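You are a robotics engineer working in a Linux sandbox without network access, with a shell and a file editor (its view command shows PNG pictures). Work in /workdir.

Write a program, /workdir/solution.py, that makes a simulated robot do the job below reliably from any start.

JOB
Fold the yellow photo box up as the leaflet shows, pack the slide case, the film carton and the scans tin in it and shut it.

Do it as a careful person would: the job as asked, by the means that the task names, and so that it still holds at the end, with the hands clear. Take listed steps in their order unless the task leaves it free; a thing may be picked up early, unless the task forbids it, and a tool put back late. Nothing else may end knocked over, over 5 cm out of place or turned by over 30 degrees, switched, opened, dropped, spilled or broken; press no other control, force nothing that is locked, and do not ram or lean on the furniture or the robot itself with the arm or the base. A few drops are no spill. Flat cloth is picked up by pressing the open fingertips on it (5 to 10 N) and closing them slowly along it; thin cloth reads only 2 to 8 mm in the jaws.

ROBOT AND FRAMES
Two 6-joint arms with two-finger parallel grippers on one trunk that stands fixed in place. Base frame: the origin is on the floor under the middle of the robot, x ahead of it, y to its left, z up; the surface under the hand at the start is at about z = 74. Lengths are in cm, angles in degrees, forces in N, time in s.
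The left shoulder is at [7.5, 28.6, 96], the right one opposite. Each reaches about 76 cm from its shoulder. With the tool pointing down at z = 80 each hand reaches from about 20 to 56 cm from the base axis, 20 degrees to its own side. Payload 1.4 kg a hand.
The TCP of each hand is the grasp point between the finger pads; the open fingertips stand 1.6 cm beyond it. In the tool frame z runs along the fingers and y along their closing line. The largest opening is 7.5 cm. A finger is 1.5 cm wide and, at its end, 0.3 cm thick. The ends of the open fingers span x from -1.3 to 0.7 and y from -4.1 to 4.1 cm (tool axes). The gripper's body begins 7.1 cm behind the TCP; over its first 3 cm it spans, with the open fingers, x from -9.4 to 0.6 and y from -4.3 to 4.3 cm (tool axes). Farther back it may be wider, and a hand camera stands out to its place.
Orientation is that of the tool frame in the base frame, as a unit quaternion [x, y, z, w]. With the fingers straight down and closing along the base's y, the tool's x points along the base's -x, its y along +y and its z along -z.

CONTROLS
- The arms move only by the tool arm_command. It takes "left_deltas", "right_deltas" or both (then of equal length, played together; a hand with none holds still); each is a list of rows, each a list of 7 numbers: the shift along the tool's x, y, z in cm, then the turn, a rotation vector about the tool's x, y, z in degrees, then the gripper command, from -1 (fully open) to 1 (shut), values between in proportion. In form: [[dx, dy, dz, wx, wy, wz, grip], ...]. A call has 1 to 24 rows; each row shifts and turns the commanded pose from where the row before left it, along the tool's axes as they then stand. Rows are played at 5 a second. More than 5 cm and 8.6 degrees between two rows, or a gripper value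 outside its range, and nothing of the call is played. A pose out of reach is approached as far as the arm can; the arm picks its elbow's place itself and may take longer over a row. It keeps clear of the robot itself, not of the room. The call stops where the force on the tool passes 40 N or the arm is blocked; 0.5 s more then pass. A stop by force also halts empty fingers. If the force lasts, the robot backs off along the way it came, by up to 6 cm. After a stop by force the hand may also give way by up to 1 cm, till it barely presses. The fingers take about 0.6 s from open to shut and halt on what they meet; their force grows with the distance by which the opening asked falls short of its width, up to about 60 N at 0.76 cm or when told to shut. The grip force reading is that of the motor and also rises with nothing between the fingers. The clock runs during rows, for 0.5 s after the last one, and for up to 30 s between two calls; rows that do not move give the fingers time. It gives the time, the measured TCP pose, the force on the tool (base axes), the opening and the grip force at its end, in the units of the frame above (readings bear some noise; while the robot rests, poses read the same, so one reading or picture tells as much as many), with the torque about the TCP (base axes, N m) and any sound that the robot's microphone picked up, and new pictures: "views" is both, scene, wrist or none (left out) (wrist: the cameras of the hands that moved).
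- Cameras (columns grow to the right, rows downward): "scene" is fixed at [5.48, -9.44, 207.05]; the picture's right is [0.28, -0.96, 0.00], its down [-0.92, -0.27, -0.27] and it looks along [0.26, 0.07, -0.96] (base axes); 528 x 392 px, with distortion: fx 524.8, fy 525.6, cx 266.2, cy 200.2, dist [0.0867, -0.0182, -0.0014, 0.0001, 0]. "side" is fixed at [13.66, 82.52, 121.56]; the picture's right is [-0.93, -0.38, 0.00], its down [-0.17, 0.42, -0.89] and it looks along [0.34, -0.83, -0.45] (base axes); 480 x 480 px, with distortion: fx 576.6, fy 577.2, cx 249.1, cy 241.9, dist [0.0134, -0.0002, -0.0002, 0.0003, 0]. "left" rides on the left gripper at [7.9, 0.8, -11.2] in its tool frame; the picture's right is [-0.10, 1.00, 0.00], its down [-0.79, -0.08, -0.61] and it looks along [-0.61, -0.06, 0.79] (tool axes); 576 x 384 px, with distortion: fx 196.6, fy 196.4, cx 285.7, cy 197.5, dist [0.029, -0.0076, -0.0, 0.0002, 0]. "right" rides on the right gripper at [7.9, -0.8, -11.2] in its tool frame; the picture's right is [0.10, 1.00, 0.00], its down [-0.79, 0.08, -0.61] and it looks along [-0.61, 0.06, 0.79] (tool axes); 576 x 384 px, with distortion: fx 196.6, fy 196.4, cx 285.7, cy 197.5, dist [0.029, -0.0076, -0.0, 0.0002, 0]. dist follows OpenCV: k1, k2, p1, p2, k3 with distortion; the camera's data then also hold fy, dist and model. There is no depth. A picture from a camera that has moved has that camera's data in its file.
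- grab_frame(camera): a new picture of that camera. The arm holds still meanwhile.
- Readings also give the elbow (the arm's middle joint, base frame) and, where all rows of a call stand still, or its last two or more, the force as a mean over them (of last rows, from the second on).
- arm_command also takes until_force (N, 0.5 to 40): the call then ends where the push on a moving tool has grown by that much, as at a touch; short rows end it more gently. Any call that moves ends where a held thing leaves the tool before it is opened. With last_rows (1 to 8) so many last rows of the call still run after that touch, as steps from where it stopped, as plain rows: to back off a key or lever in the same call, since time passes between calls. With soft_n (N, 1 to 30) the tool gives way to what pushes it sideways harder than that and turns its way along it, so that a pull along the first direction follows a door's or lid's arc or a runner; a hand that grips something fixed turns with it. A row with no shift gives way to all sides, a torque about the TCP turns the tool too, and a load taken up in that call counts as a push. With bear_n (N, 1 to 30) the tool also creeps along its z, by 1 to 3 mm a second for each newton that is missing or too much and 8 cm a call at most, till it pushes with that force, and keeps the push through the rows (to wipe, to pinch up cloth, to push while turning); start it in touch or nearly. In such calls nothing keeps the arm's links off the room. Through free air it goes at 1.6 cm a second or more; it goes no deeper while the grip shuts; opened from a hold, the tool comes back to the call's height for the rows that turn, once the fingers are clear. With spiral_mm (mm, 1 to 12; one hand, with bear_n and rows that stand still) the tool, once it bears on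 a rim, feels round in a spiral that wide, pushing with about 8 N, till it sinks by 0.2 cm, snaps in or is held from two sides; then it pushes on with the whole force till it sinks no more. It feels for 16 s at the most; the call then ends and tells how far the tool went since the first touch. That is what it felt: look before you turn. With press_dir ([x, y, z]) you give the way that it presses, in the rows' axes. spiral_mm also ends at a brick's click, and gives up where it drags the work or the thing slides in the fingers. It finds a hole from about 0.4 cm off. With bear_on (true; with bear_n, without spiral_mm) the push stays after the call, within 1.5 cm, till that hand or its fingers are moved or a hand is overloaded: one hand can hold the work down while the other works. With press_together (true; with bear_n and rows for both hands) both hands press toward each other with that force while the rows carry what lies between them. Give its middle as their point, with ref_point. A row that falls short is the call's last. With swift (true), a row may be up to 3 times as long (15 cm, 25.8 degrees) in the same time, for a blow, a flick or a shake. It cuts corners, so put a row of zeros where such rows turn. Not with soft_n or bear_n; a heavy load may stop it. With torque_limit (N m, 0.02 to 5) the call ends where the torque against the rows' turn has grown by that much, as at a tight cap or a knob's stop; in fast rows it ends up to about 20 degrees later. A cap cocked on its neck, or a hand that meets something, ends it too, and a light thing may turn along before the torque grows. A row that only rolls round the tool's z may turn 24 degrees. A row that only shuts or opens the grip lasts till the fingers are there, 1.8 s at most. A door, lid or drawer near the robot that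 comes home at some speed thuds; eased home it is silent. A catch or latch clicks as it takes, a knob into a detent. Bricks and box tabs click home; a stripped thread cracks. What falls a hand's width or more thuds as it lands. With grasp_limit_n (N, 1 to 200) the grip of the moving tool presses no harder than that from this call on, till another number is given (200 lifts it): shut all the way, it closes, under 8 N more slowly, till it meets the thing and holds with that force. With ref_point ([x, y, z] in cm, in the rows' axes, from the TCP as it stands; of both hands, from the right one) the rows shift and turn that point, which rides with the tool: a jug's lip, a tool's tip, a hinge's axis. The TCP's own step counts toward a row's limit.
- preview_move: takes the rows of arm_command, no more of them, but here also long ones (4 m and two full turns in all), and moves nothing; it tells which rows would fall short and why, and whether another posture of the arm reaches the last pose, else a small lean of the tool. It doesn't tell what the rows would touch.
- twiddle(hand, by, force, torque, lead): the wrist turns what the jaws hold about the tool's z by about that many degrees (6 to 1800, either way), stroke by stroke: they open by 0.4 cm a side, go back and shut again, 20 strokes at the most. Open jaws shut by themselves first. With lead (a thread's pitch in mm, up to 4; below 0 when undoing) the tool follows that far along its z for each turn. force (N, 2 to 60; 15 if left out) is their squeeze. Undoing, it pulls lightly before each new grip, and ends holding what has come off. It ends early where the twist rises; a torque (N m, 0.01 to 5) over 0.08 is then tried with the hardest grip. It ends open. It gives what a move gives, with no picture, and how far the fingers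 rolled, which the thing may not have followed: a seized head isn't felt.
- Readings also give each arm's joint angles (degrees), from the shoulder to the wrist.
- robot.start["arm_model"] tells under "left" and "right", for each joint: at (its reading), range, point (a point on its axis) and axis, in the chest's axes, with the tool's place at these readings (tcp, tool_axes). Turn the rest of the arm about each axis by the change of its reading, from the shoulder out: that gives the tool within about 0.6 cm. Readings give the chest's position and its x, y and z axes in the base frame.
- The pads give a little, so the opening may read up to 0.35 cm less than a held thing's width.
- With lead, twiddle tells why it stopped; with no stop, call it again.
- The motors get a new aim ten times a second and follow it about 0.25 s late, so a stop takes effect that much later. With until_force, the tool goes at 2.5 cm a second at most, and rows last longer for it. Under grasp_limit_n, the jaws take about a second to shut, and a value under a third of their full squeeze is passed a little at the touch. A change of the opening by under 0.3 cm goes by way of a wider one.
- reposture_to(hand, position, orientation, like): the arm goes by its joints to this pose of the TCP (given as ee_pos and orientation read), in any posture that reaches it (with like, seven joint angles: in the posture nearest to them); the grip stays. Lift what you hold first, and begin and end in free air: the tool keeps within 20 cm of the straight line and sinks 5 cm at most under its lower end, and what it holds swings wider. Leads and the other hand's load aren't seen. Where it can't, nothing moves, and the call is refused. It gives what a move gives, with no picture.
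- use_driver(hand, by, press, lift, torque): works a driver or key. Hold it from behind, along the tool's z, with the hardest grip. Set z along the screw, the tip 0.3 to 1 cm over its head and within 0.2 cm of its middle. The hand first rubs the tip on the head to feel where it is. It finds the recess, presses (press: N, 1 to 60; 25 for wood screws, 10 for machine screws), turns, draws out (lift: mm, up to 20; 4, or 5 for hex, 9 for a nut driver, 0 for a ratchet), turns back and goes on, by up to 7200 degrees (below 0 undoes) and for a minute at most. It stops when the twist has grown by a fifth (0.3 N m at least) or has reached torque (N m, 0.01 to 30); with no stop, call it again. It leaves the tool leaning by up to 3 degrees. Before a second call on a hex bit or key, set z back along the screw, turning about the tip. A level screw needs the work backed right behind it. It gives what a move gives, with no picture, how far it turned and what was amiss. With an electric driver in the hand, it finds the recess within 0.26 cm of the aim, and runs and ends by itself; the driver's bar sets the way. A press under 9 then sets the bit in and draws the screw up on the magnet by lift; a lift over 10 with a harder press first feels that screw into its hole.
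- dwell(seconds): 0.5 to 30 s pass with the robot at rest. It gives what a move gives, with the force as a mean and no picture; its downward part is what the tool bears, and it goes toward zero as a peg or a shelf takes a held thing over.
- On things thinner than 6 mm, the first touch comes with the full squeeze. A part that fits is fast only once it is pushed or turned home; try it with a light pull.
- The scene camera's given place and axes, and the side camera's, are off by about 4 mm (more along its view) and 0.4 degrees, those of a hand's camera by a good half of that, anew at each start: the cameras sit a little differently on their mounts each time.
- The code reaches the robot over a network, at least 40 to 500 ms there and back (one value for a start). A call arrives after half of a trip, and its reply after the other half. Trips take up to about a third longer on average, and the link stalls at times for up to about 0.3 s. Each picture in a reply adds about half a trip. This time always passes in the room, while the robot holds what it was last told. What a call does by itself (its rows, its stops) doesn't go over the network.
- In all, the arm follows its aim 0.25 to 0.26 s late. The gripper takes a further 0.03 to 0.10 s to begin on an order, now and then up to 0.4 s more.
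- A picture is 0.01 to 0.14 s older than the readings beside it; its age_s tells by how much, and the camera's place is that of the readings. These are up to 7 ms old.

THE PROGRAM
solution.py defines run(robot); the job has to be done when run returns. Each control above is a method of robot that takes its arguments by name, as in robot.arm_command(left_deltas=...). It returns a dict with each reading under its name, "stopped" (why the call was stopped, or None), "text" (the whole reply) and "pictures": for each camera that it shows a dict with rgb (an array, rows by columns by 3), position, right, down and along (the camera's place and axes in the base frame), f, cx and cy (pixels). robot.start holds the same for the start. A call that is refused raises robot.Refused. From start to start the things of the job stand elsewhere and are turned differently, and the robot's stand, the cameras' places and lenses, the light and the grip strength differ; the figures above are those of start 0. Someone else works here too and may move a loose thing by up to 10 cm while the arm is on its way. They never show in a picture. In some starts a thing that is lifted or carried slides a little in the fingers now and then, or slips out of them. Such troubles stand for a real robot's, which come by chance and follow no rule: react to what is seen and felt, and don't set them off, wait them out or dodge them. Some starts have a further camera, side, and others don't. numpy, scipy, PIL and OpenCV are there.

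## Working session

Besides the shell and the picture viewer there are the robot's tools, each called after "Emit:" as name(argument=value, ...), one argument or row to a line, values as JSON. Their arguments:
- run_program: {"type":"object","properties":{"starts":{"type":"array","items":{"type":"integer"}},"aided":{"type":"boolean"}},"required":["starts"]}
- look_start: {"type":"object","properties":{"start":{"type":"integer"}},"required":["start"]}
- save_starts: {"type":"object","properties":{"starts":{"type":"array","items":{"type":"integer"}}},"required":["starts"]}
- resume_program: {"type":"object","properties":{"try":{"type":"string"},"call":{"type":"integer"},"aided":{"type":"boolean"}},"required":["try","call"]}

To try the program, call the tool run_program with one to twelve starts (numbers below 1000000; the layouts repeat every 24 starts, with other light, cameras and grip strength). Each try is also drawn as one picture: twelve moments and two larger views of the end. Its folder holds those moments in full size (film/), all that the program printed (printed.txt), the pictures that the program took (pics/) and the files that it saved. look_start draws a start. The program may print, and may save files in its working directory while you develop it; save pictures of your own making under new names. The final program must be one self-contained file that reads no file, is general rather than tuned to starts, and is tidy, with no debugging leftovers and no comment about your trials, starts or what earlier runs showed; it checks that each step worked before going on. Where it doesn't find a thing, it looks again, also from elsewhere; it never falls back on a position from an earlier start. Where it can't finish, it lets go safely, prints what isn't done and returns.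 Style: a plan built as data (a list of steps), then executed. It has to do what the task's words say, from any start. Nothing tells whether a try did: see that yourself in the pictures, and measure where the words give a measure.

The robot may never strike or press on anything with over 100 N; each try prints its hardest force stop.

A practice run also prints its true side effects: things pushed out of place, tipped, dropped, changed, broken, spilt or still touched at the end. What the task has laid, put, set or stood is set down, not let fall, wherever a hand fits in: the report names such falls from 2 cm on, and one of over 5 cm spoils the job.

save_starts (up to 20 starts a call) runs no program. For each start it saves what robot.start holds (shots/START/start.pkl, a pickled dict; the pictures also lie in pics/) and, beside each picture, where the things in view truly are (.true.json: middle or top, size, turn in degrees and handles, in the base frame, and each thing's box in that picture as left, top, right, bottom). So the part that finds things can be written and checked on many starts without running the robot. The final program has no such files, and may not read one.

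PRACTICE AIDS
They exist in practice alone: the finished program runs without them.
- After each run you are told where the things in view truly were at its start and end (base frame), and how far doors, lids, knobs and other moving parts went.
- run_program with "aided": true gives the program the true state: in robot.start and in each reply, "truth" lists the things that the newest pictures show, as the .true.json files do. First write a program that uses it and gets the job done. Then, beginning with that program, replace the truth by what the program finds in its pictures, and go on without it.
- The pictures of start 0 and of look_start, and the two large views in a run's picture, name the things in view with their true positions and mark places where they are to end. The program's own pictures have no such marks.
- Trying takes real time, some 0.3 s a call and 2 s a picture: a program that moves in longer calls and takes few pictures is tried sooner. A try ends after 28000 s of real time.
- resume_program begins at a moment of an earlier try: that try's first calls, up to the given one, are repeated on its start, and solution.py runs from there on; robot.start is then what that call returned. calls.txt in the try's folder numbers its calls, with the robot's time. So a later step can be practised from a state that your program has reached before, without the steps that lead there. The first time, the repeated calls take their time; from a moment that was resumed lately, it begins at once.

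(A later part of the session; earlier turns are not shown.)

```bash
cd /workdir && cat src/h_run.py
```

```text
# ---------------------------------------------------------------- the plan
class Step:
    """What to do, the stroke that has to be within reach for it, and the angles that it leaves."""

    def __init__(self, words, action, args, stroke, leaves):
        self.words, self.action, self.args, self.stroke, self.leaves = words, action, args, stroke, leaves


def fold_step(name, enough, most):
    return Step(f'fold the {name} up', Job.fold, (name, enough, most), fold_stroke(name, enough), {name: enough + 6})


def make_plan(job):
    """The steps in the leaflet's order; of the two sides, the one that is easier to reach comes first."""
    sides = [fold_step(side, 79, 144) for side in ('right side', 'left side')]
    sides.sort(key=lambda step: min(job.consider(step.stroke, job.belief.box(), job.things)[0], 20)
               + 20 * (not job.supported(step.stroke, job.belief['box'])))
    ears = [f'{side} {end} ear' for end in ('back', 'front') for side in ('left', 'right')]
    return [
        *sides,
        Step('lift the edge of the inner wall', Job.fold, ('inner wall', 14, 144), fold_stroke('inner wall', 14), {'inner wall': 20}),
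        *[Step(f'turn the {ear} in', Job.tuck, (ear,), tuck_stroke(ear), {ear: 88}) for ear in ears],
        Step('fold the front wall up', Job.raise_front, (), raise_stroke(), {'front wall': 46}),
        *[Step(f'set the {side} upright', Job.nudge, (side,), nudge_stroke(side), {}) for side in ('left side', 'right side')],
        Step('roll the inner wall over the ears', Job.roll_front, (), roll_stroke(), ROLLED),
        fold_step('left wing', 88, 155), fold_step('right wing', 88, 155), fold_step('flap', 45, 108),
        Step('fold the back wall up', Job.raise_back, (), lift_stroke(), {'back wall': 38}),
        *[Step(f'pack the {thing.name}', Job.pack, (thing,), pack_stroke(), {}) for thing in job.things],
        Step('shut the lid', Job.shut, (), shut_stroke(), {})]


def carry_out(job, steps):
    """Does the first of the steps; where it fails, looks at everything anew and tries again."""
    step, trouble = steps[0], None
    for _ in range(8):
        try:
            if isinstance(trouble, OutOfReach):
                job.relocate([Step(step.words, step.action, step.args, trouble.stroke, step.leaves), *steps[1:]])
            elif trouble:
                job.recover()
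            return step.action(job, *step.args)
        except Failed as error:
            trouble = error
    raise trouble


def run(robot):
    job, plan = Job(robot), None
    try:
        job.survey()
        plan = make_plan(job)
        while plan:
            carry_out(job, plan)
            plan.pop(0)
        print('The box is folded, packed and shut.')
    except (Failed, robot.Refused) as error:
        print(f'Stopped: {error}. Not done:', '; '.join(step.words for step in plan) if plan else 'the whole job')
    try:
        job.withdraw()
    except (Failed, robot.Refused) as error:
        print(f'The hands could not be taken all the way back: {error}')
```

```bash
cd /workdir && cat src/f_plan.py
```

```text
# ---------------------------------------------------------------- choosing how to stand the hands
DOWN = np.diag([-1.0, 1.0, -1.0])
INNER, MIDDLE, OUTER = -1, 0, 1
LEANS = np.arange(-36, 37, 9)
PARK = {hand: joints_for(hand, np.array([25, 43.0 * s, 97]), DOWN)[0] for hand, s in HANDS.items()}


class Room:
    """What the arms have to keep clear of; slack lets them come that much nearer."""

    def __init__(self, arms, points, slack=0.0):
        self.arms, self.tree, self.slack = arms, cKDTree(points), slack

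    def gap(self, spheres):
        near = self.tree.query(spheres, distance_upper_bound=9)[0] + self.slack
        body = slice(0, len(ARM_SHAPE))
        above = (spheres[..., body, 2] - RADII[body] - TABLE).min(-1)
        return np.minimum(np.minimum((near - RADII).min(-1), above), np.minimum(trunk_gap(spheres) - 0.7, 5))

    def opening(self, p, R):
        """How far the jaws may be open on their way down to each of some poses at one spot, with nothing under or between them."""
        points = self.tree.data[norm((self.tree.data - p.reshape(-1, 3).mean(0))[:, :2]) < 14]
        x, y, z = np.moveaxis((np.vstack([points, points - 2.5 * Z]) - p[..., None, :]) @ R, -1, 0)
        back = TIP + 0.3 - z
        beside = (back > 0) & (back < 8.5) & (x < 1.1) & (x > -1.7 - 1.1 * back)
        return np.where(beside, 2 * (abs(y) - 0.6 - 0.15 * back), OPEN).min(-1, initial=OPEN)


def postures(hand, p, R, gaps, costs, room):
    """Of several ways through poses, those that the hand can take, the cheapest first: numbers, costs and spheres."""
    q = joints_for(hand, p, R)[0]
    cost = np.where((abs(np.diff(q, axis=1)) < 120).all((1, 2)), costs + room.arms.unease(hand, p, R), np.inf)
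    fit = np.argsort(cost)[:min(np.isfinite(cost).sum(), 4000 // p.shape[1])]
    if not len(fit):
        return fit, cost[fit], None
    spheres = arm_spheres(hand, q[fit], gaps)
    clear = room.gap(spheres).min(1)
    cost = cost[fit] + np.where(clear > 0.5, np.maximum(2 - clear, 0) ** 2, np.inf)
    order = np.argsort(cost)[:np.isfinite(cost).sum()]
    return fit[order], cost[order], spheres[order]


def choose(p, R, gaps, costs, room, holds=None, hands=HANDS):
    """Picks a hand and one of several ways through poses; holds gives the other hand's postures to hold the card.

    Gives (cost, hand, which way, the working arm's spheres, which hold).
    """
    best = (np.inf, None, None, None, None)
    for hand in hands:
        numbers, cost, spheres = postures(hand, p, R, gaps, costs, room)
        grips = None
        for k, i in enumerate(numbers[:14]):
            if cost[k] >= best[0]:
                break
            if holds is None:
                best = (cost[k], hand, i, spheres[k], None)
                break
            grips = grips or holds(OTHER[hand])
            way_in = joints_for(hand, p[i, 0] + 3 * Z, R[i, 0])[0] - np.outer([9, 20, 34], np.eye(6)[0])
            swept = np.vstack([spheres[k, ::-1 - len(gaps) // 9], arm_spheres(hand, way_in, gaps[0])])
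            hopeful = np.flatnonzero(cost[k] + grips[1][:900] < best[0])
            for which in (slice(0, None, 9), slice(2, None, 4), slice(None)):
                if len(hopeful):
                    clear = arms_gap(grips[2][hopeful, 0], swept, which)
                    total = cost[k] + grips[1][hopeful] + np.where(clear > 3, np.maximum(5 - clear, 0) ** 2 / 2, np.inf)
                    order = np.argsort(total)[:min((total < best[0]).sum(), 900 if which.start == 0 else 120)]
                    hopeful, total = hopeful[order], total[order]
            if len(hopeful):
                best = (total[0], hand, i, spheres[k], grips[0][hopeful[0]])
    return best


class Holds:
    """Tool poses (box frame) that keep the box in place, and their costs.

    With them go the opening, the panels touched, any push that is not straight down, and the way off the card.
    """

    def __init__(self, spots, R, contact, costs, gap=0.0, touched=(), push=None, away=Z):
        self.p, self.R = spots - R @ contact, R
        self.costs, self.gap, self.touched, self.push, self.away = costs, gap, touched, push, np.array(away)

    def poses(self, box, which=slice(None)):
        return box[0] + apply(box[1], self.p[which]), box[1] @ self.R[which]


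FRONT = family('front wall') + ['left front ear', 'right front ear']


def tip_holds(spots):
    """The shut fingertips press on one of the spots (x, y, cost)."""
    tilts = np.vstack([[0, 0], grid([14, 26, 36], np.arange(0, 360, 45))])
    options = grid(np.arange(len(spots)), np.arange(len(tilts)), np.arange(0, 360, 30)).astype(int)
    spot, (tilt, way) = spots[options[:, 0]], tilts[options[:, 1]].T
    R = turn(np.c_[cosd(way), sind(way), 0 * way], tilt) @ turn(Z, options[:, 2]) @ DOWN
    slant = np.degrees(np.arccos(unit(R @ (TCP + TIP * Z)) @ -Z))
    costs, steep = spot[:, 2] + (slant / 22) ** 2 + (tilt / 35) ** 2, slant < 38
    return Holds(spot[steep] * [1, 1, 0] + CARD * Z, R[steep], TIP * Z, costs[steep])


def ear_holds():
    """The slanting edges of the open fingers press on both back ears."""
    tilts = np.array([28.0, 33, 38])
    return Holds(np.array([0, 7.7, 5.4]), turn(X, -tilts) @ turn(Z, 90) @ DOWN, np.array([-3.1, 0, -0.5]),
                 ((tilts - 35) / 8) ** 2, OPEN, ['left back ear', 'right back ear'])


def rim_holds():
    """The shut fingertips lean on the top of the front wall, the wrist well out."""
    x, tilt, lean, twist = grid([-4, 0, 4], [32, 38], [-20, -10, 0, 10, 20], [0, 90, 180]).T
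    R = turn(X, tilt) @ turn(Y, lean) @ DOWN @ turn(Z, twist)
    spots = np.outer(x, X) + [0, -7.2, WALL + CARD] + R @ (0.9 * X) * (twist == 90)[:, None]
    return Holds(spots, R, TIP * Z, (lean / 20) ** 2 + (x / 6) ** 2 + (twist != 90) / 2, 0.0, FRONT, [0, 4.5, -15])


def foremost(R):
    """The corner of the shut fingertips that lies farthest toward the lid, in the box's axes from the tips' middle."""
    corners = grid([-1.1, 0.6], [-0.3, 0.3], 0) @ R.T
    return corners[corners[:, 1].argmax()]


def stop_holds():
    """The shut fingertips stand against the outside of the front wall, below the way of the flap."""
    tilt, twist = grid([33, 40, 47], [0, 30, 50, 70]).T
    R = turn(X, tilt) @ DOWN @ turn(Z, twist)
    spots = np.array([[0, -7.8, 4.6] - foremost(each) for each in R])
    return Holds(spots, R, TIP * Z, ((tilt - 37) / 12) ** 2 + ((twist - 60) / 60) ** 2, 0.0, FRONT, [0, 0.8, 0], [0, -0.75, 0.65])


class Stroke:
    """The work of one hand about a panel's hinge, while the other may take one of some holds.

    A way is (along, out, up, roll, gap, finger): the place of the inner or outer fingertip, or of
    the point between them, from the hinge; how far the wrist leans in over the hinge; the opening.
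    A seventh number leans the hand along the hinge.
    A stance is (shift along the hinge, lean along it, extra roll, turn of the tool about its own z).
    Later lists angles that the card will take during the stroke; alone lists ways that follow when the other hand has let go.
    """

    def __init__(self, hinge, ways, stances, touched, holds=None, later=(), hands=HANDS, alone=()):
        panel = PANELS[hinge]
        self.origin, self.axes = panel.hinge * [1, 1, 0], np.column_stack([panel.axis, panel.out, Z])
        self.ways, self.stances, self.touched = np.array(ways, float), stances, touched
        self.holds, self.later, self.hands, self.alone = holds, later, hands, alone
        self.costs = ((stances[:, :3] / [5, 22, 14]) ** 2).sum(1)
        self.costs -= self.costs.min()
        self.hand = self.stance = None
        self.press, self.lift = np.array([18.0, 21.0]), 0.0

    def poses(self, box, ways, stance=None):
        """Tool positions, orientations and the fingertip's places in the room."""
        shift, lean, roll, twist = np.moveaxis((self.stance if stance is None else stance)[..., None], -2, 0)
        ways = np.atleast_2d(ways)
        R = self.axes @ turn(X, ways[:, 3] + roll) @ turn(Y, lean + ways[:, 6:].sum(1)) @ DOWN
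        tips = self.origin + (ways[:, :3] + shift[..., None] * X) @ self.axes.T
        p = tips - apply(R @ turn(Z, (twist + 90) % 180 - 90), TIP * Z + (ways[:, 4] * ways[:, 5] / 2)[:, None] * Y)
        return box[0] + apply(box[1], p), box[1] @ (R @ turn(Z, twist)), box[0] + apply(box[1], tips)

    def way_of(self, box, pose, gap, finger):
        """The way that the tool is at."""
        axes, R = box[1] @ self.axes, pose[1] @ turn(Z, -self.stance[3])
        tip = pose[0] + R @ turn(Z, (self.stance[3] + 90) % 180 - 90) @ [0, gap * finger / 2, TIP]
        tip = (tip - box[0] - box[1] @ self.origin) @ axes - self.stance[0] * X
        closing = R[:, 1] @ axes
        return np.array([*tip, heading(closing[1:]) - self.stance[2], gap, finger])

    def adopt(self, box, hand, R):
        """Takes the orientation that a hand already has as the stance."""
        roll, lean, twist = Rotation.from_matrix((box[1] @ self.axes).T @ R @ DOWN).as_euler('XYZ', degrees=True)
        self.hand, self.stance = hand, np.array([0, lean, roll, -twist])

    def feet(self):
        """The points of the box frame that need the table under them."""
        low = self.ways[(self.ways[:, 2] < 0.5) & (self.ways[:, 3] < 5)]
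        outer = low[:, :3] + np.outer(low[:, 4] + 0.7, Y)
        return np.vstack([0.85 * PANELS['base'].corners, 12 * Y, self.origin + outer @ self.axes.T])

    def stance_costs(self, box):
        """The cost of each stance; where ways follow alone, the right hand has to reach those too."""
        if not len(self.alone):
            return self.costs
        return self.costs + strain(joints_for('right', *self.poses(box, self.alone, self.stances)[:2])[1].min(-1))

    def rough_costs(self, places):
        """How hard the stroke is with the box at each of many places, by the joints' limits and the trunk alone."""
        box, plain = frame(places[:, None, None]), self.stances[:, 0] == abs(self.stances[:, 0]).min()
        p, R, _ = self.poses(box, self.ways[np.unique(np.linspace(0, len(self.ways) - 1, 4).round().astype(int))], self.stances[plain])
        bulk = p[..., None, :] + np.array([[8.6, 0, -12.1], [-8.6, 0, -9], [-4.4, 0, -18]]) @ transposed(R)
        best, by_trunk = np.full(len(places), np.inf), ((bulk[..., 0] < 21) & (bulk[..., 2] < 91)).any(-1)
        for hand in self.hands:
            cost = (strain(np.where(by_trunk, 0, joints_for(hand, p, R)[1]).min(2)) + self.stance_costs(box)[..., plain]).min(1)
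            if self.holds and self.holds.touched:
                margin = joints_for(OTHER[hand], *self.holds.poses(box))[1][:, 0]
                cost += (strain(margin) + self.holds.costs).min(1)
            best = np.minimum(best, cost)
        return best


# ---------------------------------------------------------------- the ways of the fingers
def polar(radius, angle, outside=0.0):
    """(out, up) of a point on a panel folded to this angle, or so far outside its middle plane."""
    return np.array([radius * cosd(angle) + outside * sind(angle), CARD / 2 + radius * sind(angle) - outside * cosd(angle)])


def pinch_ways(width, angle, roll, most=135):
    """The inner fingertip bears on the card inside the crease; the outer pad takes the panel's edge up.

    Gives the ways from the open set-down to the full roll, the panel's angle at the end, and the
    opening that keeps it from being folded farther than most.
    """
    foot = np.clip(width * cosd(angle) + 0.8 - OPEN, max(-0.8 - angle / 13, -3.2), -0.8)
    level = min(angle / 6 - 4, 0)
    rolls = np.linspace(level, roll, 5)
    rise = (width * sind(angle - level) + foot * sind(level) - foot * sind(rolls)) / width
    ahead = np.interp(np.degrees(np.arcsin(np.clip(rise, -1, 1))), [0, 32, 50], [0, 32, 90])
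    gaps = np.r_[min(width * cosd(angle) + 1.2 - foot, OPEN), width * cosd(ahead) - foot * cosd(rolls)]
    shut = max(width * cosd(most - 45) - foot * cosd(45), 0.5)
    ways = [[0, foot, CARD, r, max(gap, shut), INNER] for r, gap in zip([level, *rolls], gaps)]
    return np.array(ways), min(roll + ahead[-1], most), shut


def sprung_back(angle):
    """Where a crease comes to rest after it was folded this far."""
    return max(0.58 * angle - 8, 0.4 * angle)


def fold_stroke(name, enough):
    first, last = (pinch_ways(span(name), angle, 45)[0] for angle in (0, min(enough, 50)))
    ways = np.vstack([first[0] + [0, 0, 7, 0, 0, 0], first[[0, 3, 5]], last[[0, 3, 5]]])
    return Stroke(name, ways, grid([-1.5, 0, 1.5], LEANS, [0], [0, 180]), family(name))


def tuck_stroke(name, upright=82):
    """The outer pad takes the ear round by its far end, nearly onto the side wall, and lets it back."""
    side = PANELS[name].parent
    end = PANELS[name].out @ PANELS[side].axis
    path = [(4.9, 1.2, 1.5), (4.8, 3.0, 1.5), (4.0, 4.1, 1.6), (2.2, 4.4, 1.8), (0.3, 4.3, 1.8), (-1.7, 3.8, 1.9),
            (-3.2, 2.4, 2.1), (-3.6, 0.6, 2.3), (-2.8, 3.0, 2.4), (0.4, 4.2, 3.0), (1.4, 4.2, 7)]
    ways = ([[end * 12.2, polar(5.2, upright)[0] + 3.0, height, -6, 6.5, OUTER] for height in (7.5, 1.5)] +
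            [[end * (7.33 + beyond), *polar(height, upright, -inward), -6, 4.5, OUTER] for beyond, inward, height in path])
    spots = np.c_[grid([-4.5, 0, 4.5], [2, 5, 10]), np.tile([0, 0, 0.8], 3)] * [1, -PANELS[name].out[1], 1]
    return Stroke(side, ways, grid([0], [-14, 0, 14], [-6, 0], 90 - 90 * end + np.arange(-30, 31, 15)), [name, side], tip_holds(spots))


def nudge_stroke(side):
    """The outer pad nudges a side wall upright."""
    ways = [[0, out, up, -4, 5.5, OUTER] for out, up in ((3.7, 8), (3.7, 3.9), (-0.1, 3.9), (2, 4.2), (2, 8))]
    spots = np.c_[grid([-4.5, 0, 4.5], [-4, 0, 4, 10]), np.tile([0, 0, 0, 0.5], 3)]
    return Stroke(side, ways, grid([-3, 0, 3], LEANS, [-8, 0], [0, 180]), family(side), tip_holds(spots))


def front_ways(states):
    """The inner fingertip hooks the inner wall near its edge and takes the three front panels through states.

    A state gives their angles, the fingertip's distance from the inner wall's crease, the roll and the opening.
    Gives the ways and the pushes that the creases need along them.
    """
    ways, pushes = [], []
    for wall, top, inner, touch, roll, gap in states:
        angle = wall + top + inner
        edge = polar(5.32, wall) + polar(0.67, wall + top) + polar(5.09, angle) - 2 * polar(0, 0)
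        lying = max(angle, 105 + roll)
        ways.append([0, *(edge + polar(touch - 5.09, lying, np.interp(angle, [130, 200], [0.45, 0.15])) - polar(0, 0)), roll, gap, INNER])
        pushes.append([0, -2.5 * sind(lying), 2.5 * min(cosd(lying), 0)])
    return np.array(ways), np.array(pushes)


RAISING = [(0, 1, 21, 3.6, -42, 0), (2, 5, 32, 3.6, -42, 0), (8, 9, 40, 3.6, -42, 0), (21, 11, 43, 3.6, -42, 0),
           (45, 11, 44, 3.6, -40, 0), (68, 11, 44, 3.6, -35, 0), (82, 12, 46, 3.6, -30, 0)]
ROLLING = [(48, 2, 24, 3.4, -35, 6), (68, 9, 38, 3.5, -32, 6), (86, 12, 46, 3.6, -26, 6), (90, 17, 66, 3.6, -17, 6),
           (90, 22, 92, 3.6, -8, 5.4)]
DRAGGING = np.array([[0, out, up, roll, gap, INNER]
                     for out, up, roll, gap in ((-3.5, 4.2, -5, 4.2), (-3.5, 3.1, 0, 3.7), (-3.0, 2.2, 0, 3.2), (-2.2, 1.7, 0, 2.4))])
RESUMING = np.array([[0, out, up, roll, gap, OUTER] for out, up, roll, gap in (
    (7, 6, -35, OPEN), (4.5, 2.6, -35, OPEN), (2.4, 2.8, -35, OPEN), (0.2, 3.3, -33, OPEN), (0.3, 3.6, -18, 5.8))])
# With the front wall in the jaws the hand leans along it, until the gripper's rail bears on the wall top.
TAMPING = np.array([[0, -0.33, up, 0, 1.0, MIDDLE, lean] for up, lean in ((1.7, 0), (1.7, -21), (1.6, -25))])
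RAIL = np.array([-12.2, 0, 3.9])    # from the fingertips
FRONT_STANCES = grid([-1.5, 0, 1.5], LEANS, [-8, 0, 8], [0, 180])


def raise_stroke():
    before = [[0, 13.0, height, -42, 0, INNER] for height in (6, 0.8)]
    spots = np.c_[grid([-4.5, 0, 4.5], [0, 4]), [0.4, 0.6, 0, 0.2, 0.4, 0.6]]
    return Stroke('front wall', np.vstack([before, front_ways(RAISING)[0]]), FRONT_STANCES, family('front wall'), tip_holds(spots))


def roll_stroke():
    ways = front_ways(ROLLING)[0]
    before = ways[0] + [[0, 2.5, 3, 0, 0, 0], [0, 2, 0, 0, 0, 0]]
    ways = np.pad(np.vstack([before, ways, DRAGGING[0]]), [(0, 0), (0, 1)])
    return Stroke('front wall', ways, grid([5.3], [0], [0], [180]), FRONT, ear_holds(), hands=['right'], alone=TAMPING[[0, 2]])


def tamp_stroke():
    ways = np.vstack([[0, 0, 9, 0, 4, MIDDLE, 0], TAMPING[0] + [0, 0, 0, 0, 2.5, 0, 0], TAMPING[2]])
    return Stroke('front wall', ways, grid([5.3], [0], [0], [180]), FRONT, hands=['right'])


def lid_point(wall, lid, along, outside):
    """(out, up) from the back wall's hinge of a point so far along the lid."""
    return polar(WALL, wall) + polar(along, wall + lid, outside) - polar(0, 0)


LIFTING = [(0, 0, -33), (22, 1, -10), (44, 2, 12), (64, 3, 27), (80, 5, 30), (93, 6, 31)]


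def lift_stroke():
    """The jaws hold the left wing while the back wall and the lid go through states (wall, lid, roll)."""
    ways = np.array([[-7.9, *(lid_point(wall, lid, 6.8, -3.0) + TIP * np.array([sind(roll), -cosd(roll)])), roll, 3.5, MIDDLE]
                     for wall, lid, roll in LIFTING])
    later = [{'back wall': wall, 'lid': lid} for wall, lid, _ in LIFTING[3:]]
    return Stroke('back wall', np.vstack([ways[0] + [0, 3.5, 5.5, 0, 0, 0], ways]), grid([0], [0], [-6, 0, 6], [87]),
                  family('back wall'), rim_holds(), later)


def lid_ways(states, reach=None):
    """The shut fingertips push the lid from behind through states (wall, lid); gives the ways and the pushes.

    With a reach they go straight down, so far ahead of the back wall.
    """
    ways = [[0, *(lid_point(wall, lid, (reach + 0.45) / sind(lid) if reach else 5.5, CARD / 2) + [0.4, -0.3]), -38, 0, MIDDLE] for wall, lid in states]
    pushes = [[0, -(1.5 + lid / 30) * sind(wall + lid) - 1.5 * (lid < 45), (1.5 + lid / 30) * cosd(wall + lid)] for wall, lid in states]
    return np.array(ways), np.array(pushes)


SHUTTING = [(50, 5), (70, 15), (88, 27), (90, 38), (90, 47), (90, 55)]


def shut_ways(wall, lid):
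    """The fingertips come in behind the card and push until the lid is ajar; gives the ways and the pushes.

    A lid that is bent already would bring its wings down on the back ears, so then the back wall itself is pushed first.
    """
    if lid < 30:
        behind = [lid_point(wall, lid, 14.25, 0) + polar(along, 52, 3) for along in (4, -6)]
        ways, pushes = lid_ways(SHUTTING)
    else:
        behind = [(9, 11), polar(4.8, wall, 2.5)]
        spots = [polar(4.4, angle, 0.6) for angle in (wall, 74, 92)] + [lid_point(90, 55, along, 0.1) + [0.4, -0.3] for along in (0.6, 2.2, 4, 5.5)]
        ways, pushes = [[0, *spot, -38, 0, MIDDLE] for spot in spots], np.tile([0, -3, 0], (len(spots), 1))
    return np.vstack([[[0, *spot, -38, 0, MIDDLE] for spot in behind], ways]), np.vstack([np.zeros((2, 3)), pushes])


def shut_stroke(wall=37, lid=0):
    ways = np.vstack([shut_ways(wall, lid)[0][[0, 1, 2, 5]], lid_ways([(90, 65), (90, 90)])[0]])
    later = [{'back wall': wall, 'lid': lid} for wall, lid in ((88, 27), (90, 50), (90, 65))]
    return Stroke('back wall', ways, grid([-1.5, 0, 1.5], [-16, -8, 0, 8, 16], [-5, 0, 5], [270]), family('back wall'), stop_holds(), later)


def press_stroke():
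    way = lid_ways([(90, 90)])[0][0]
    return Stroke('back wall', [way + [0, 0, 6, 0, 0, 0], way], grid([0], [-16, 0, 16], [5, 20, 38], [270]), PANELS)


def pack_stroke():
    """The right hand reaches down into each quarter of the box."""
    ways = [[x, y - 7.65, up, 0, 5, MIDDLE] for x, y, up in ((-3.3, -2.5, 1), (3.3, 2.5, 1), (3.3, 2.5, 8))]
    return Stroke('back wall', ways, grid([0], [-20, -10, 0, 10], [-20, -10, 0, 10], [0, 90, 180, 270]), PANELS, hands=['right'])


def carry_stroke(side, angle):
    """The jaws take a raised side wall."""
    out, up = polar(3.0, angle)
    ways = [[0, out, height, np.clip(angle - 90, -8, 0), 4.5, MIDDLE] for height in (7.5, up)]
    return Stroke(side, ways, grid([-4, 0, 4], LEANS, [-8, 0, 8], [0, 180]), family(side))


def grasps(thing):
    """Tool poses in the thing's frame that hold it between the pads, how far each would turn it on shutting, and costs."""
    askew = [0] if thing.round else np.array([-1, 0, 1]) * (OPEN - thing.size[1]) * 7
    yaw, skew, tilt = grid(np.arange(0, 360, 30 if thing.round else 180), askew, np.arange(-48, 49, 8)).T
    R = turn(Z, yaw) @ turn(Y, tilt) @ DOWN
    lowest = np.minimum(R @ [0.7, 0, TIP], R @ [-1.3, 0, TIP])[:, 2]
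    p = np.c_[(R @ [0.3, 0, -1.0])[:, :2], max(thing.size[2] - 2.1, 0.5) - lowest]
    return p, R, skew, (tilt / 28) ** 2 + 2.0 * (skew != 0)
```

```bash
cd /workdir && cat src/d_wthings.py && cat src/e_arms.py
```

```text
class Outline:
    """The convex outline of some points, seen from above."""

    def __init__(self, points):
        self.sides = ConvexHull(points[:, :2]).equations

    def outside(self, points):
        """How far outside it the points lie; below zero within it."""
        return (points[..., :2] @ self.sides[:, :2].T + self.sides[:, 2]).max(-1)

    def beyond(self, shapes):
        """How far each of several sets of points lies beyond one of its sides as a whole."""
        return (shapes[..., :2] @ self.sides[:, :2].T + self.sides[:, 2]).min(-2).max(-1)


def find_table(view, place):
    """The outline of the reddish wood that the box lies on."""
    spots = grid(np.arange(10, 85, 0.5), np.arange(-60, 65, 0.5), TABLE)
    red, green, yellow = (np.nan_to_num(view.sample(cv2.blur(image, (3, 3)), view.local(spots)))
                          for image in (view.rgb[..., 0], view.rgb[..., 1], view.yellow))
    near = (norm(spots[:, :2] - place[:2]) < 28) & (yellow < 0.1) & (red > 1.15 * green)
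    warmth = (red - green) / np.sqrt(green + 10)
    wood = (warmth > 0.68 * np.median(warmth[near])) & (yellow < 0.1)
    wood = cv2.morphologyEx(wood.reshape(150, -1).astype(np.uint8), cv2.MORPH_OPEN, np.ones((7, 7)))
    return Outline(spots[wood.ravel() > 0])


class Colours:
    """How much each pixel of a view has the colour of each thing, and how much it is white like a label or a glare."""

    def __init__(self, view, things):
        smooth = cv2.GaussianBlur(view.rgb, (0, 0), 0.7)
        red, green, blue = np.moveaxis(smooth, -1, 0)
        wood = (red > 1.12 * green) & (red < 1.8 * green) & (green > 1.08 * blue) & (view.yellow < 0.1) & (green > 40)
        wood |= not wood.any()
        self.view, self.own = view, {}
        for thing in things:
            hue = (smooth @ thing.colour / (smooth.sum(-1) + 30)).astype(np.float32)
            hue -= max(np.median(hue[wood]), 0) + 0.015
            share = np.clip(1.4 * hue / np.maximum(cv2.dilate(hue, np.ones((5, 5))), 0.05), 0, 1)
            self.own[thing] = share * (1 - view.yellow) * (smooth.sum(-1) > 60) * view.clear
        usual = (cv2.blur(blue * wood, (71, 71)) + 0.02 * np.median(blue[wood])) / (cv2.blur(wood * 1.0, (71, 71)) + 0.02)
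        self.white = np.clip((blue / usual - 1.2) / 0.6, 0, 1) * view.clear


def cover(image, shapes):
    """For each convex shape, given by pixels on and in it, the sum of the image over it."""
    sums, totals = np.pad(image.cumsum(1), ((0, 0), (1, 0))), np.zeros(len(shapes))
    for i in np.flatnonzero(np.isfinite(shapes).all((1, 2))):
        hull = cv2.convexHull(shapes[i].astype(np.float32))[:, 0]
        hull = np.roll(hull, -hull[:, 1].argmin(), 0)
        low = hull[:, 1].argmax()
        rows = np.arange(max(int(hull[0, 1]) + 1, 0), min(int(hull[low, 1]) + 1, len(sums)))
        sides = hull[:low + 1], np.roll(hull[::-1], 1, 0)[:len(hull) - low + 1]
        ends = np.sort([np.interp(rows, side[:, 1], side[:, 0]) + 0.5 for side in sides], 0)
        values = map_coordinates(sums, [[rows, rows], np.clip(ends, 0, image.shape[1])], order=1)
        totals[i] = (values[1] - values[0]).sum()
    return totals


class Thing:
    """One of the things to pack: a block, or a drum if it is round.  Its slot is its place in the box."""

    def __init__(self, name, size, colour, slot, round_=False):
        self.name, self.size, self.colour, self.slot, self.round = name, np.array(size), colour, np.array(slot), round_
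        way = np.arange(0, 360, 15)
        rim = np.c_[cosd(way), sind(way), 0 * way] / 2 if round_ else grid([-0.5, 0.5], [-0.5, 0.5], [0])
        self.corners = np.vstack([rim, rim + Z]) * size
        body = grid(*[np.linspace(-0.5, 0.5, int(edge / 0.6) + 2) for edge in size])
        self.body = np.vstack([(body[norm(body[:, :2]) <= (0.5 if round_ else 1)] + Z / 2) * size, self.corners])
        self.place, self.packed = None, None

    def at(self, places, points, floor=0.0):
        """Where points of the thing are when it lies at each of the places."""
        p, R = frame(places)
        return p[..., None, :] + floor * Z + points @ transposed(R)

    def fit(self, colours, guess, span, floor=0.0, hidden=0.0):
        """The place within span of the guess where the thing's top covers the most of its colours, and how well it does.

        Its sides may lie in the dark, so they lose little where they show no colour.
        """
        view, own = colours.view, colours.own[self]
        foreign = np.maximum(sum(colours.own.values()) - 2 * own, 0)
        like = np.minimum(own + colours.white * (1 - np.minimum(foreign, 1)), 1) * (1 - hidden)
        unlike = view.clear * (1 - hidden) - like
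        place, turns, top = np.array(guess, float), 90.0 * (not self.round), self.corners[:, 2] > 0
        for count in (4, 2, 2, 2, 2):
            steps = np.linspace(-1, 1, 2 * count + 1)
            places = place + grid(steps * span, steps * span, np.unique(steps * turns))
            shapes = view.project(view.local(self.at(places, self.corners, floor)))
            best = (cover(like - 0.15 * unlike, shapes) - 0.85 * cover(unlike, shapes[:, top])).argmax()
            place, span, turns = places[best], span / count, turns / count
        shape = np.nan_to_num(shapes[best])
        whole, ringed = shape[None], 1.4 * shape[None] - 0.4 * shape.mean(0)
        area = max(cover(np.ones_like(own), whole[:, top])[0], 30)
        merit = cover(like - unlike, whole[:, top]) - cover(like + foreign * (1 - hidden), ringed) + cover(like, whole)
        return place, (merit[0] + min(2 * cover(own, whole)[0], 0.3 * area)) / area

    def candidates(self, colours):
        """The places in a whole view that look like the thing, with their merits."""
        view, found = colours.view, []
        patches = cv2.morphologyEx((colours.own[self] + colours.white > 0.55).astype(np.uint8), cv2.MORPH_OPEN, np.ones((3, 3)))
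        _, _, stats, middles = cv2.connectedComponentsWithStats(patches)
        for area, middle in zip(stats[1:, cv2.CC_STAT_AREA], middles[1:]):
            ray = view.axes @ view.rays(middle)[0]
            distance = (TABLE + self.size[2] - view.eye[2]) / min(ray[2], -0.2)
            if 5 < area * (distance / view.picture['f']) ** 2 < 130:
                found.append(self.fit(colours, (view.eye + distance * ray) * [1, 1, 0], 3))
        return found


def make_things():
    return [Thing('slide case', (7.5, 5.5, 2.2), (-0.7, -0.1, 0.7), (-3.6, 0, 90)),
            Thing('film carton', (6.0, 3.8, 3.8), (-0.7, 1, -0.3), (3.6, 3.1, 0)),
            Thing('scans tin', (5.0, 5.0, 1.9), (1, -2, 1), (3.7, -2.7, 0), round_=True)]


# ---------------------------------------------------------------- moving
JOINT_LAG = np.array([0.05, 0.2, 0.15, 0.7, 0.7, 1.2])   # how far friction holds a joint back


class Failed(Exception):
    """A step did not work out."""


class OutOfReach(Failed):
    """A stroke cannot be done with the box where it is."""

    def __init__(self, stroke):
        super().__init__('the box is out of reach')
        self.stroke = stroke


def strain(margin):
    """The cost of coming so near to a joint's limit."""
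    return np.where(margin > 7, (np.maximum(16 - margin, 0) / 5) ** 2, np.inf)


class Arms:
    """Moves the hands to true poses, allowing for the soft joints."""

    def __init__(self, robot, belief):
        self.robot, self.belief, self.reading = robot, belief, robot.start
        self.aim = {hand: self.read(hand) for hand in HANDS}
        self.opening = {hand: min(self.gap(hand), OPEN) for hand in HANDS}
        self.goal = {hand: self.joints(hand) for hand in HANDS}
        self.shunned = {hand: [] for hand in HANDS}
        self.leaning, self.clicks = set(), 0

    def read(self, hand):
        return (np.array(self.reading[hand + '_ee_pos'], float),
                Rotation.from_quat(self.reading[hand + '_orientation']).as_matrix())

    def joints(self, hand):
        return joints_for(hand, *self.read(hand))[0]

    def pose(self, hand):
        return self.belief.true_pose(hand, self.joints(hand))

    def gap(self, hand):
        return self.reading[hand + '_finger_gap']

    def force(self, hand):
        return np.array(self.reading[hand + '_contact_force'], float)

    def spheres(self, hand):
        return arm_spheres(hand, joints_for(hand, *self.pose(hand))[0], self.gap(hand))

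    def unease(self, hand, p, R):
        """The cost of ways through poses: for coming near a joint's limit, or near a posture that went wrong before."""
        q = self.belief.reading_for(hand, p, R)
        cost = strain(np.minimum(joints_for(hand, p, R)[1], leeway(q) + 3).min(1))
        for posture in self.shunned[hand]:
            cost = cost + 3 * np.exp(-(norm(q - posture).min(1) / 30) ** 2)
        return cost

    def grip_value(self, gap):
        return float(np.clip(1 - 2 * gap / OPEN, -1, 1))

    def send(self, rows, **options):
        """Plays the rows of one hand or both, while a leaning hand keeps its push; gives the reason if they were stopped."""
        count = max(map(len, rows.values()))
        played = {hand: rows.get(hand, []) + [[0.0] * 6 + [self.grip_value(self.opening[hand])]] * count
                  for hand in self.leaning | set(rows)}
        for i in range(0, count, 24):
            deltas = {hand + '_deltas': part[i:min(i + 24, count)] for hand, part in played.items()}
            self.reading = self.robot.arm_command(**deltas, **options)
            self.clicks += str(self.reading.get('heard')).count('click')
            if self.reading['stopped'] or 'out of reach' in self.reading['text']:
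                for hand in rows:
                    self.aim[hand], self.goal[hand] = self.read(hand), self.joints(hand)
                return self.reading['stopped'] or 'out of reach'
        for hand in rows:
            idle = not any(played[hand][count - 1][:6]) and norm(self.force(hand)) < 6
            if idle and norm(self.read(hand)[0] - self.aim[hand][0]) > 2.2:
                self.aim[hand], self.goal[hand] = self.read(hand), self.joints(hand)
        return None

    def rows(self, hand, ps, Rs, gaps=None, pushes=None, points=None, speed=8.0, spin=35.0, least=1, trim=0.0):
        """The rows that lead through true poses, leaning into the given pushes (N) at the given points."""
        ps, Rs, rows = np.reshape(ps, (-1, 3)), np.reshape(Rs, (-1, 3, 3)), []
        gaps = np.broadcast_to(self.opening[hand] if gaps is None else gaps, len(ps))
        for i, goal in enumerate(self.belief.reading_for(hand, ps, Rs)):
            q = goal + trim + JOINT_LAG * np.tanh((goal - self.goal[hand]) / 0.7)
            if pushes is not None:
                pivots, axes, _ = chain(hand, goal)
                lever = np.reshape(points, (-1, 3))[i] - ps[i] + pivots[6] - pivots[:6]
                q = q + np.degrees((np.cross(lever / 100, np.reshape(pushes, (-1, 3))[i]) * axes).sum(1) / STIFFNESS)
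            (p0, R0), (p1, R1) = self.aim[hand], tool_pose(hand, np.clip(q, JOINT_RANGE[:, 0] + 0.5, JOINT_RANGE[:, 1] - 0.5))
            w = rotvec(R0.T @ R1)
            count = max(int(max(norm(p1 - p0) / speed, norm(w) / spin, abs(gaps[i] - self.opening[hand]) / 10) * 5) + 1, least)
            for k in range(count):
                gap = self.opening[hand] + (gaps[i] - self.opening[hand]) * (k + 1) / count
                rows.append([*((p1 - p0) @ R0 @ turn(w, k / count) / count).tolist(), *(w / count).tolist(), self.grip_value(gap)])
            self.aim[hand], self.goal[hand], self.opening[hand] = (p1, R1), goal, float(gaps[i])
        return rows

    def follow(self, hand, ps, Rs, gaps=None, pushes=None, points=None, speed=8.0, spin=35.0, rest=0, trim=0.0, **options):
        """Moves through true poses and rests for so many rows."""
        rows = self.rows(hand, ps, Rs, gaps, pushes, points, speed, spin, trim=trim)
        return self.send({hand: rows + [[0.0] * 6 + rows[-1][6:]] * rest}, **options)

    def grip(self, hand, gap, rows=1, **options):
        self.opening[hand] = gap
        return self.send({hand: [[0.0] * 6 + [self.grip_value(gap)]] * rows}, **options)

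    def shift(self, hand, way, gap=None, speed=10.0, **options):
        """Shifts the aim by a vector, whatever the hand touches."""
        count = int(norm(way) / speed * 5) + 1
        self.opening[hand] = self.opening[hand] if gap is None else gap
        p, R = self.aim[hand]
        self.aim[hand] = p + way, R
        self.goal[hand] = self.goal[hand] + joints_for(hand, p + way, R)[0] - joints_for(hand, p, R)[0]
        return self.send({hand: [[*(way @ R / count).tolist(), 0.0, 0.0, 0.0, self.grip_value(self.opening[hand])]] * count}, **options)

    def settle(self, hand, p, R, gap=None, within=0.2):
        """Goes to a pose in free air and corrects what the joints fall short by."""
        self.follow(hand, p, R, gap, rest=1)
        for _ in range(2):
            if norm(self.pose(hand)[0] - p) < within:
                break
            self.follow(hand, p, R, rest=1, trim=joints_for(hand, *self.aim[hand])[0] - self.joints(hand))

    def swing(self, hand, q):
        """Goes by the joints to the posture q."""
        p, R = tool_pose(hand, q)
        try:
            self.reading = self.robot.reposture_to(hand=hand, position=p.tolist(),
                                                   orientation=Rotation.from_matrix(R).as_quat().tolist())
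        except self.robot.Refused:
            self.shunned[hand].append(q)
            self.shift(hand, 2 * Z, speed=3)
            raise Failed(f'the {hand} arm cannot get there') from None
        self.aim[hand], self.goal[hand] = (p, R), q
        if self.reading['stopped']:
            self.shunned[hand].append(q)
            for arm in HANDS:
                self.aim[arm], self.goal[arm] = self.read(arm), self.joints(arm)
            raise Failed(f'the {hand} arm met something on its way')
        if q[2] < 50:   # a stretched arm sways for a while
            self.wait(2)

    def wait(self, seconds):
        self.reading = self.robot.dwell(seconds=seconds)

    def bear(self, hand, newtons):
        """Presses straight down, and goes on pressing while the other hand works."""
        down = (-Z @ self.aim[hand][1]).tolist()
        stopped = self.grip(hand, self.opening[hand], rows=7, bear_n=newtons, press_dir=down, bear_on=True)
        self.aim[hand], self.goal[hand] = self.read(hand), self.joints(hand)
        return stopped
```

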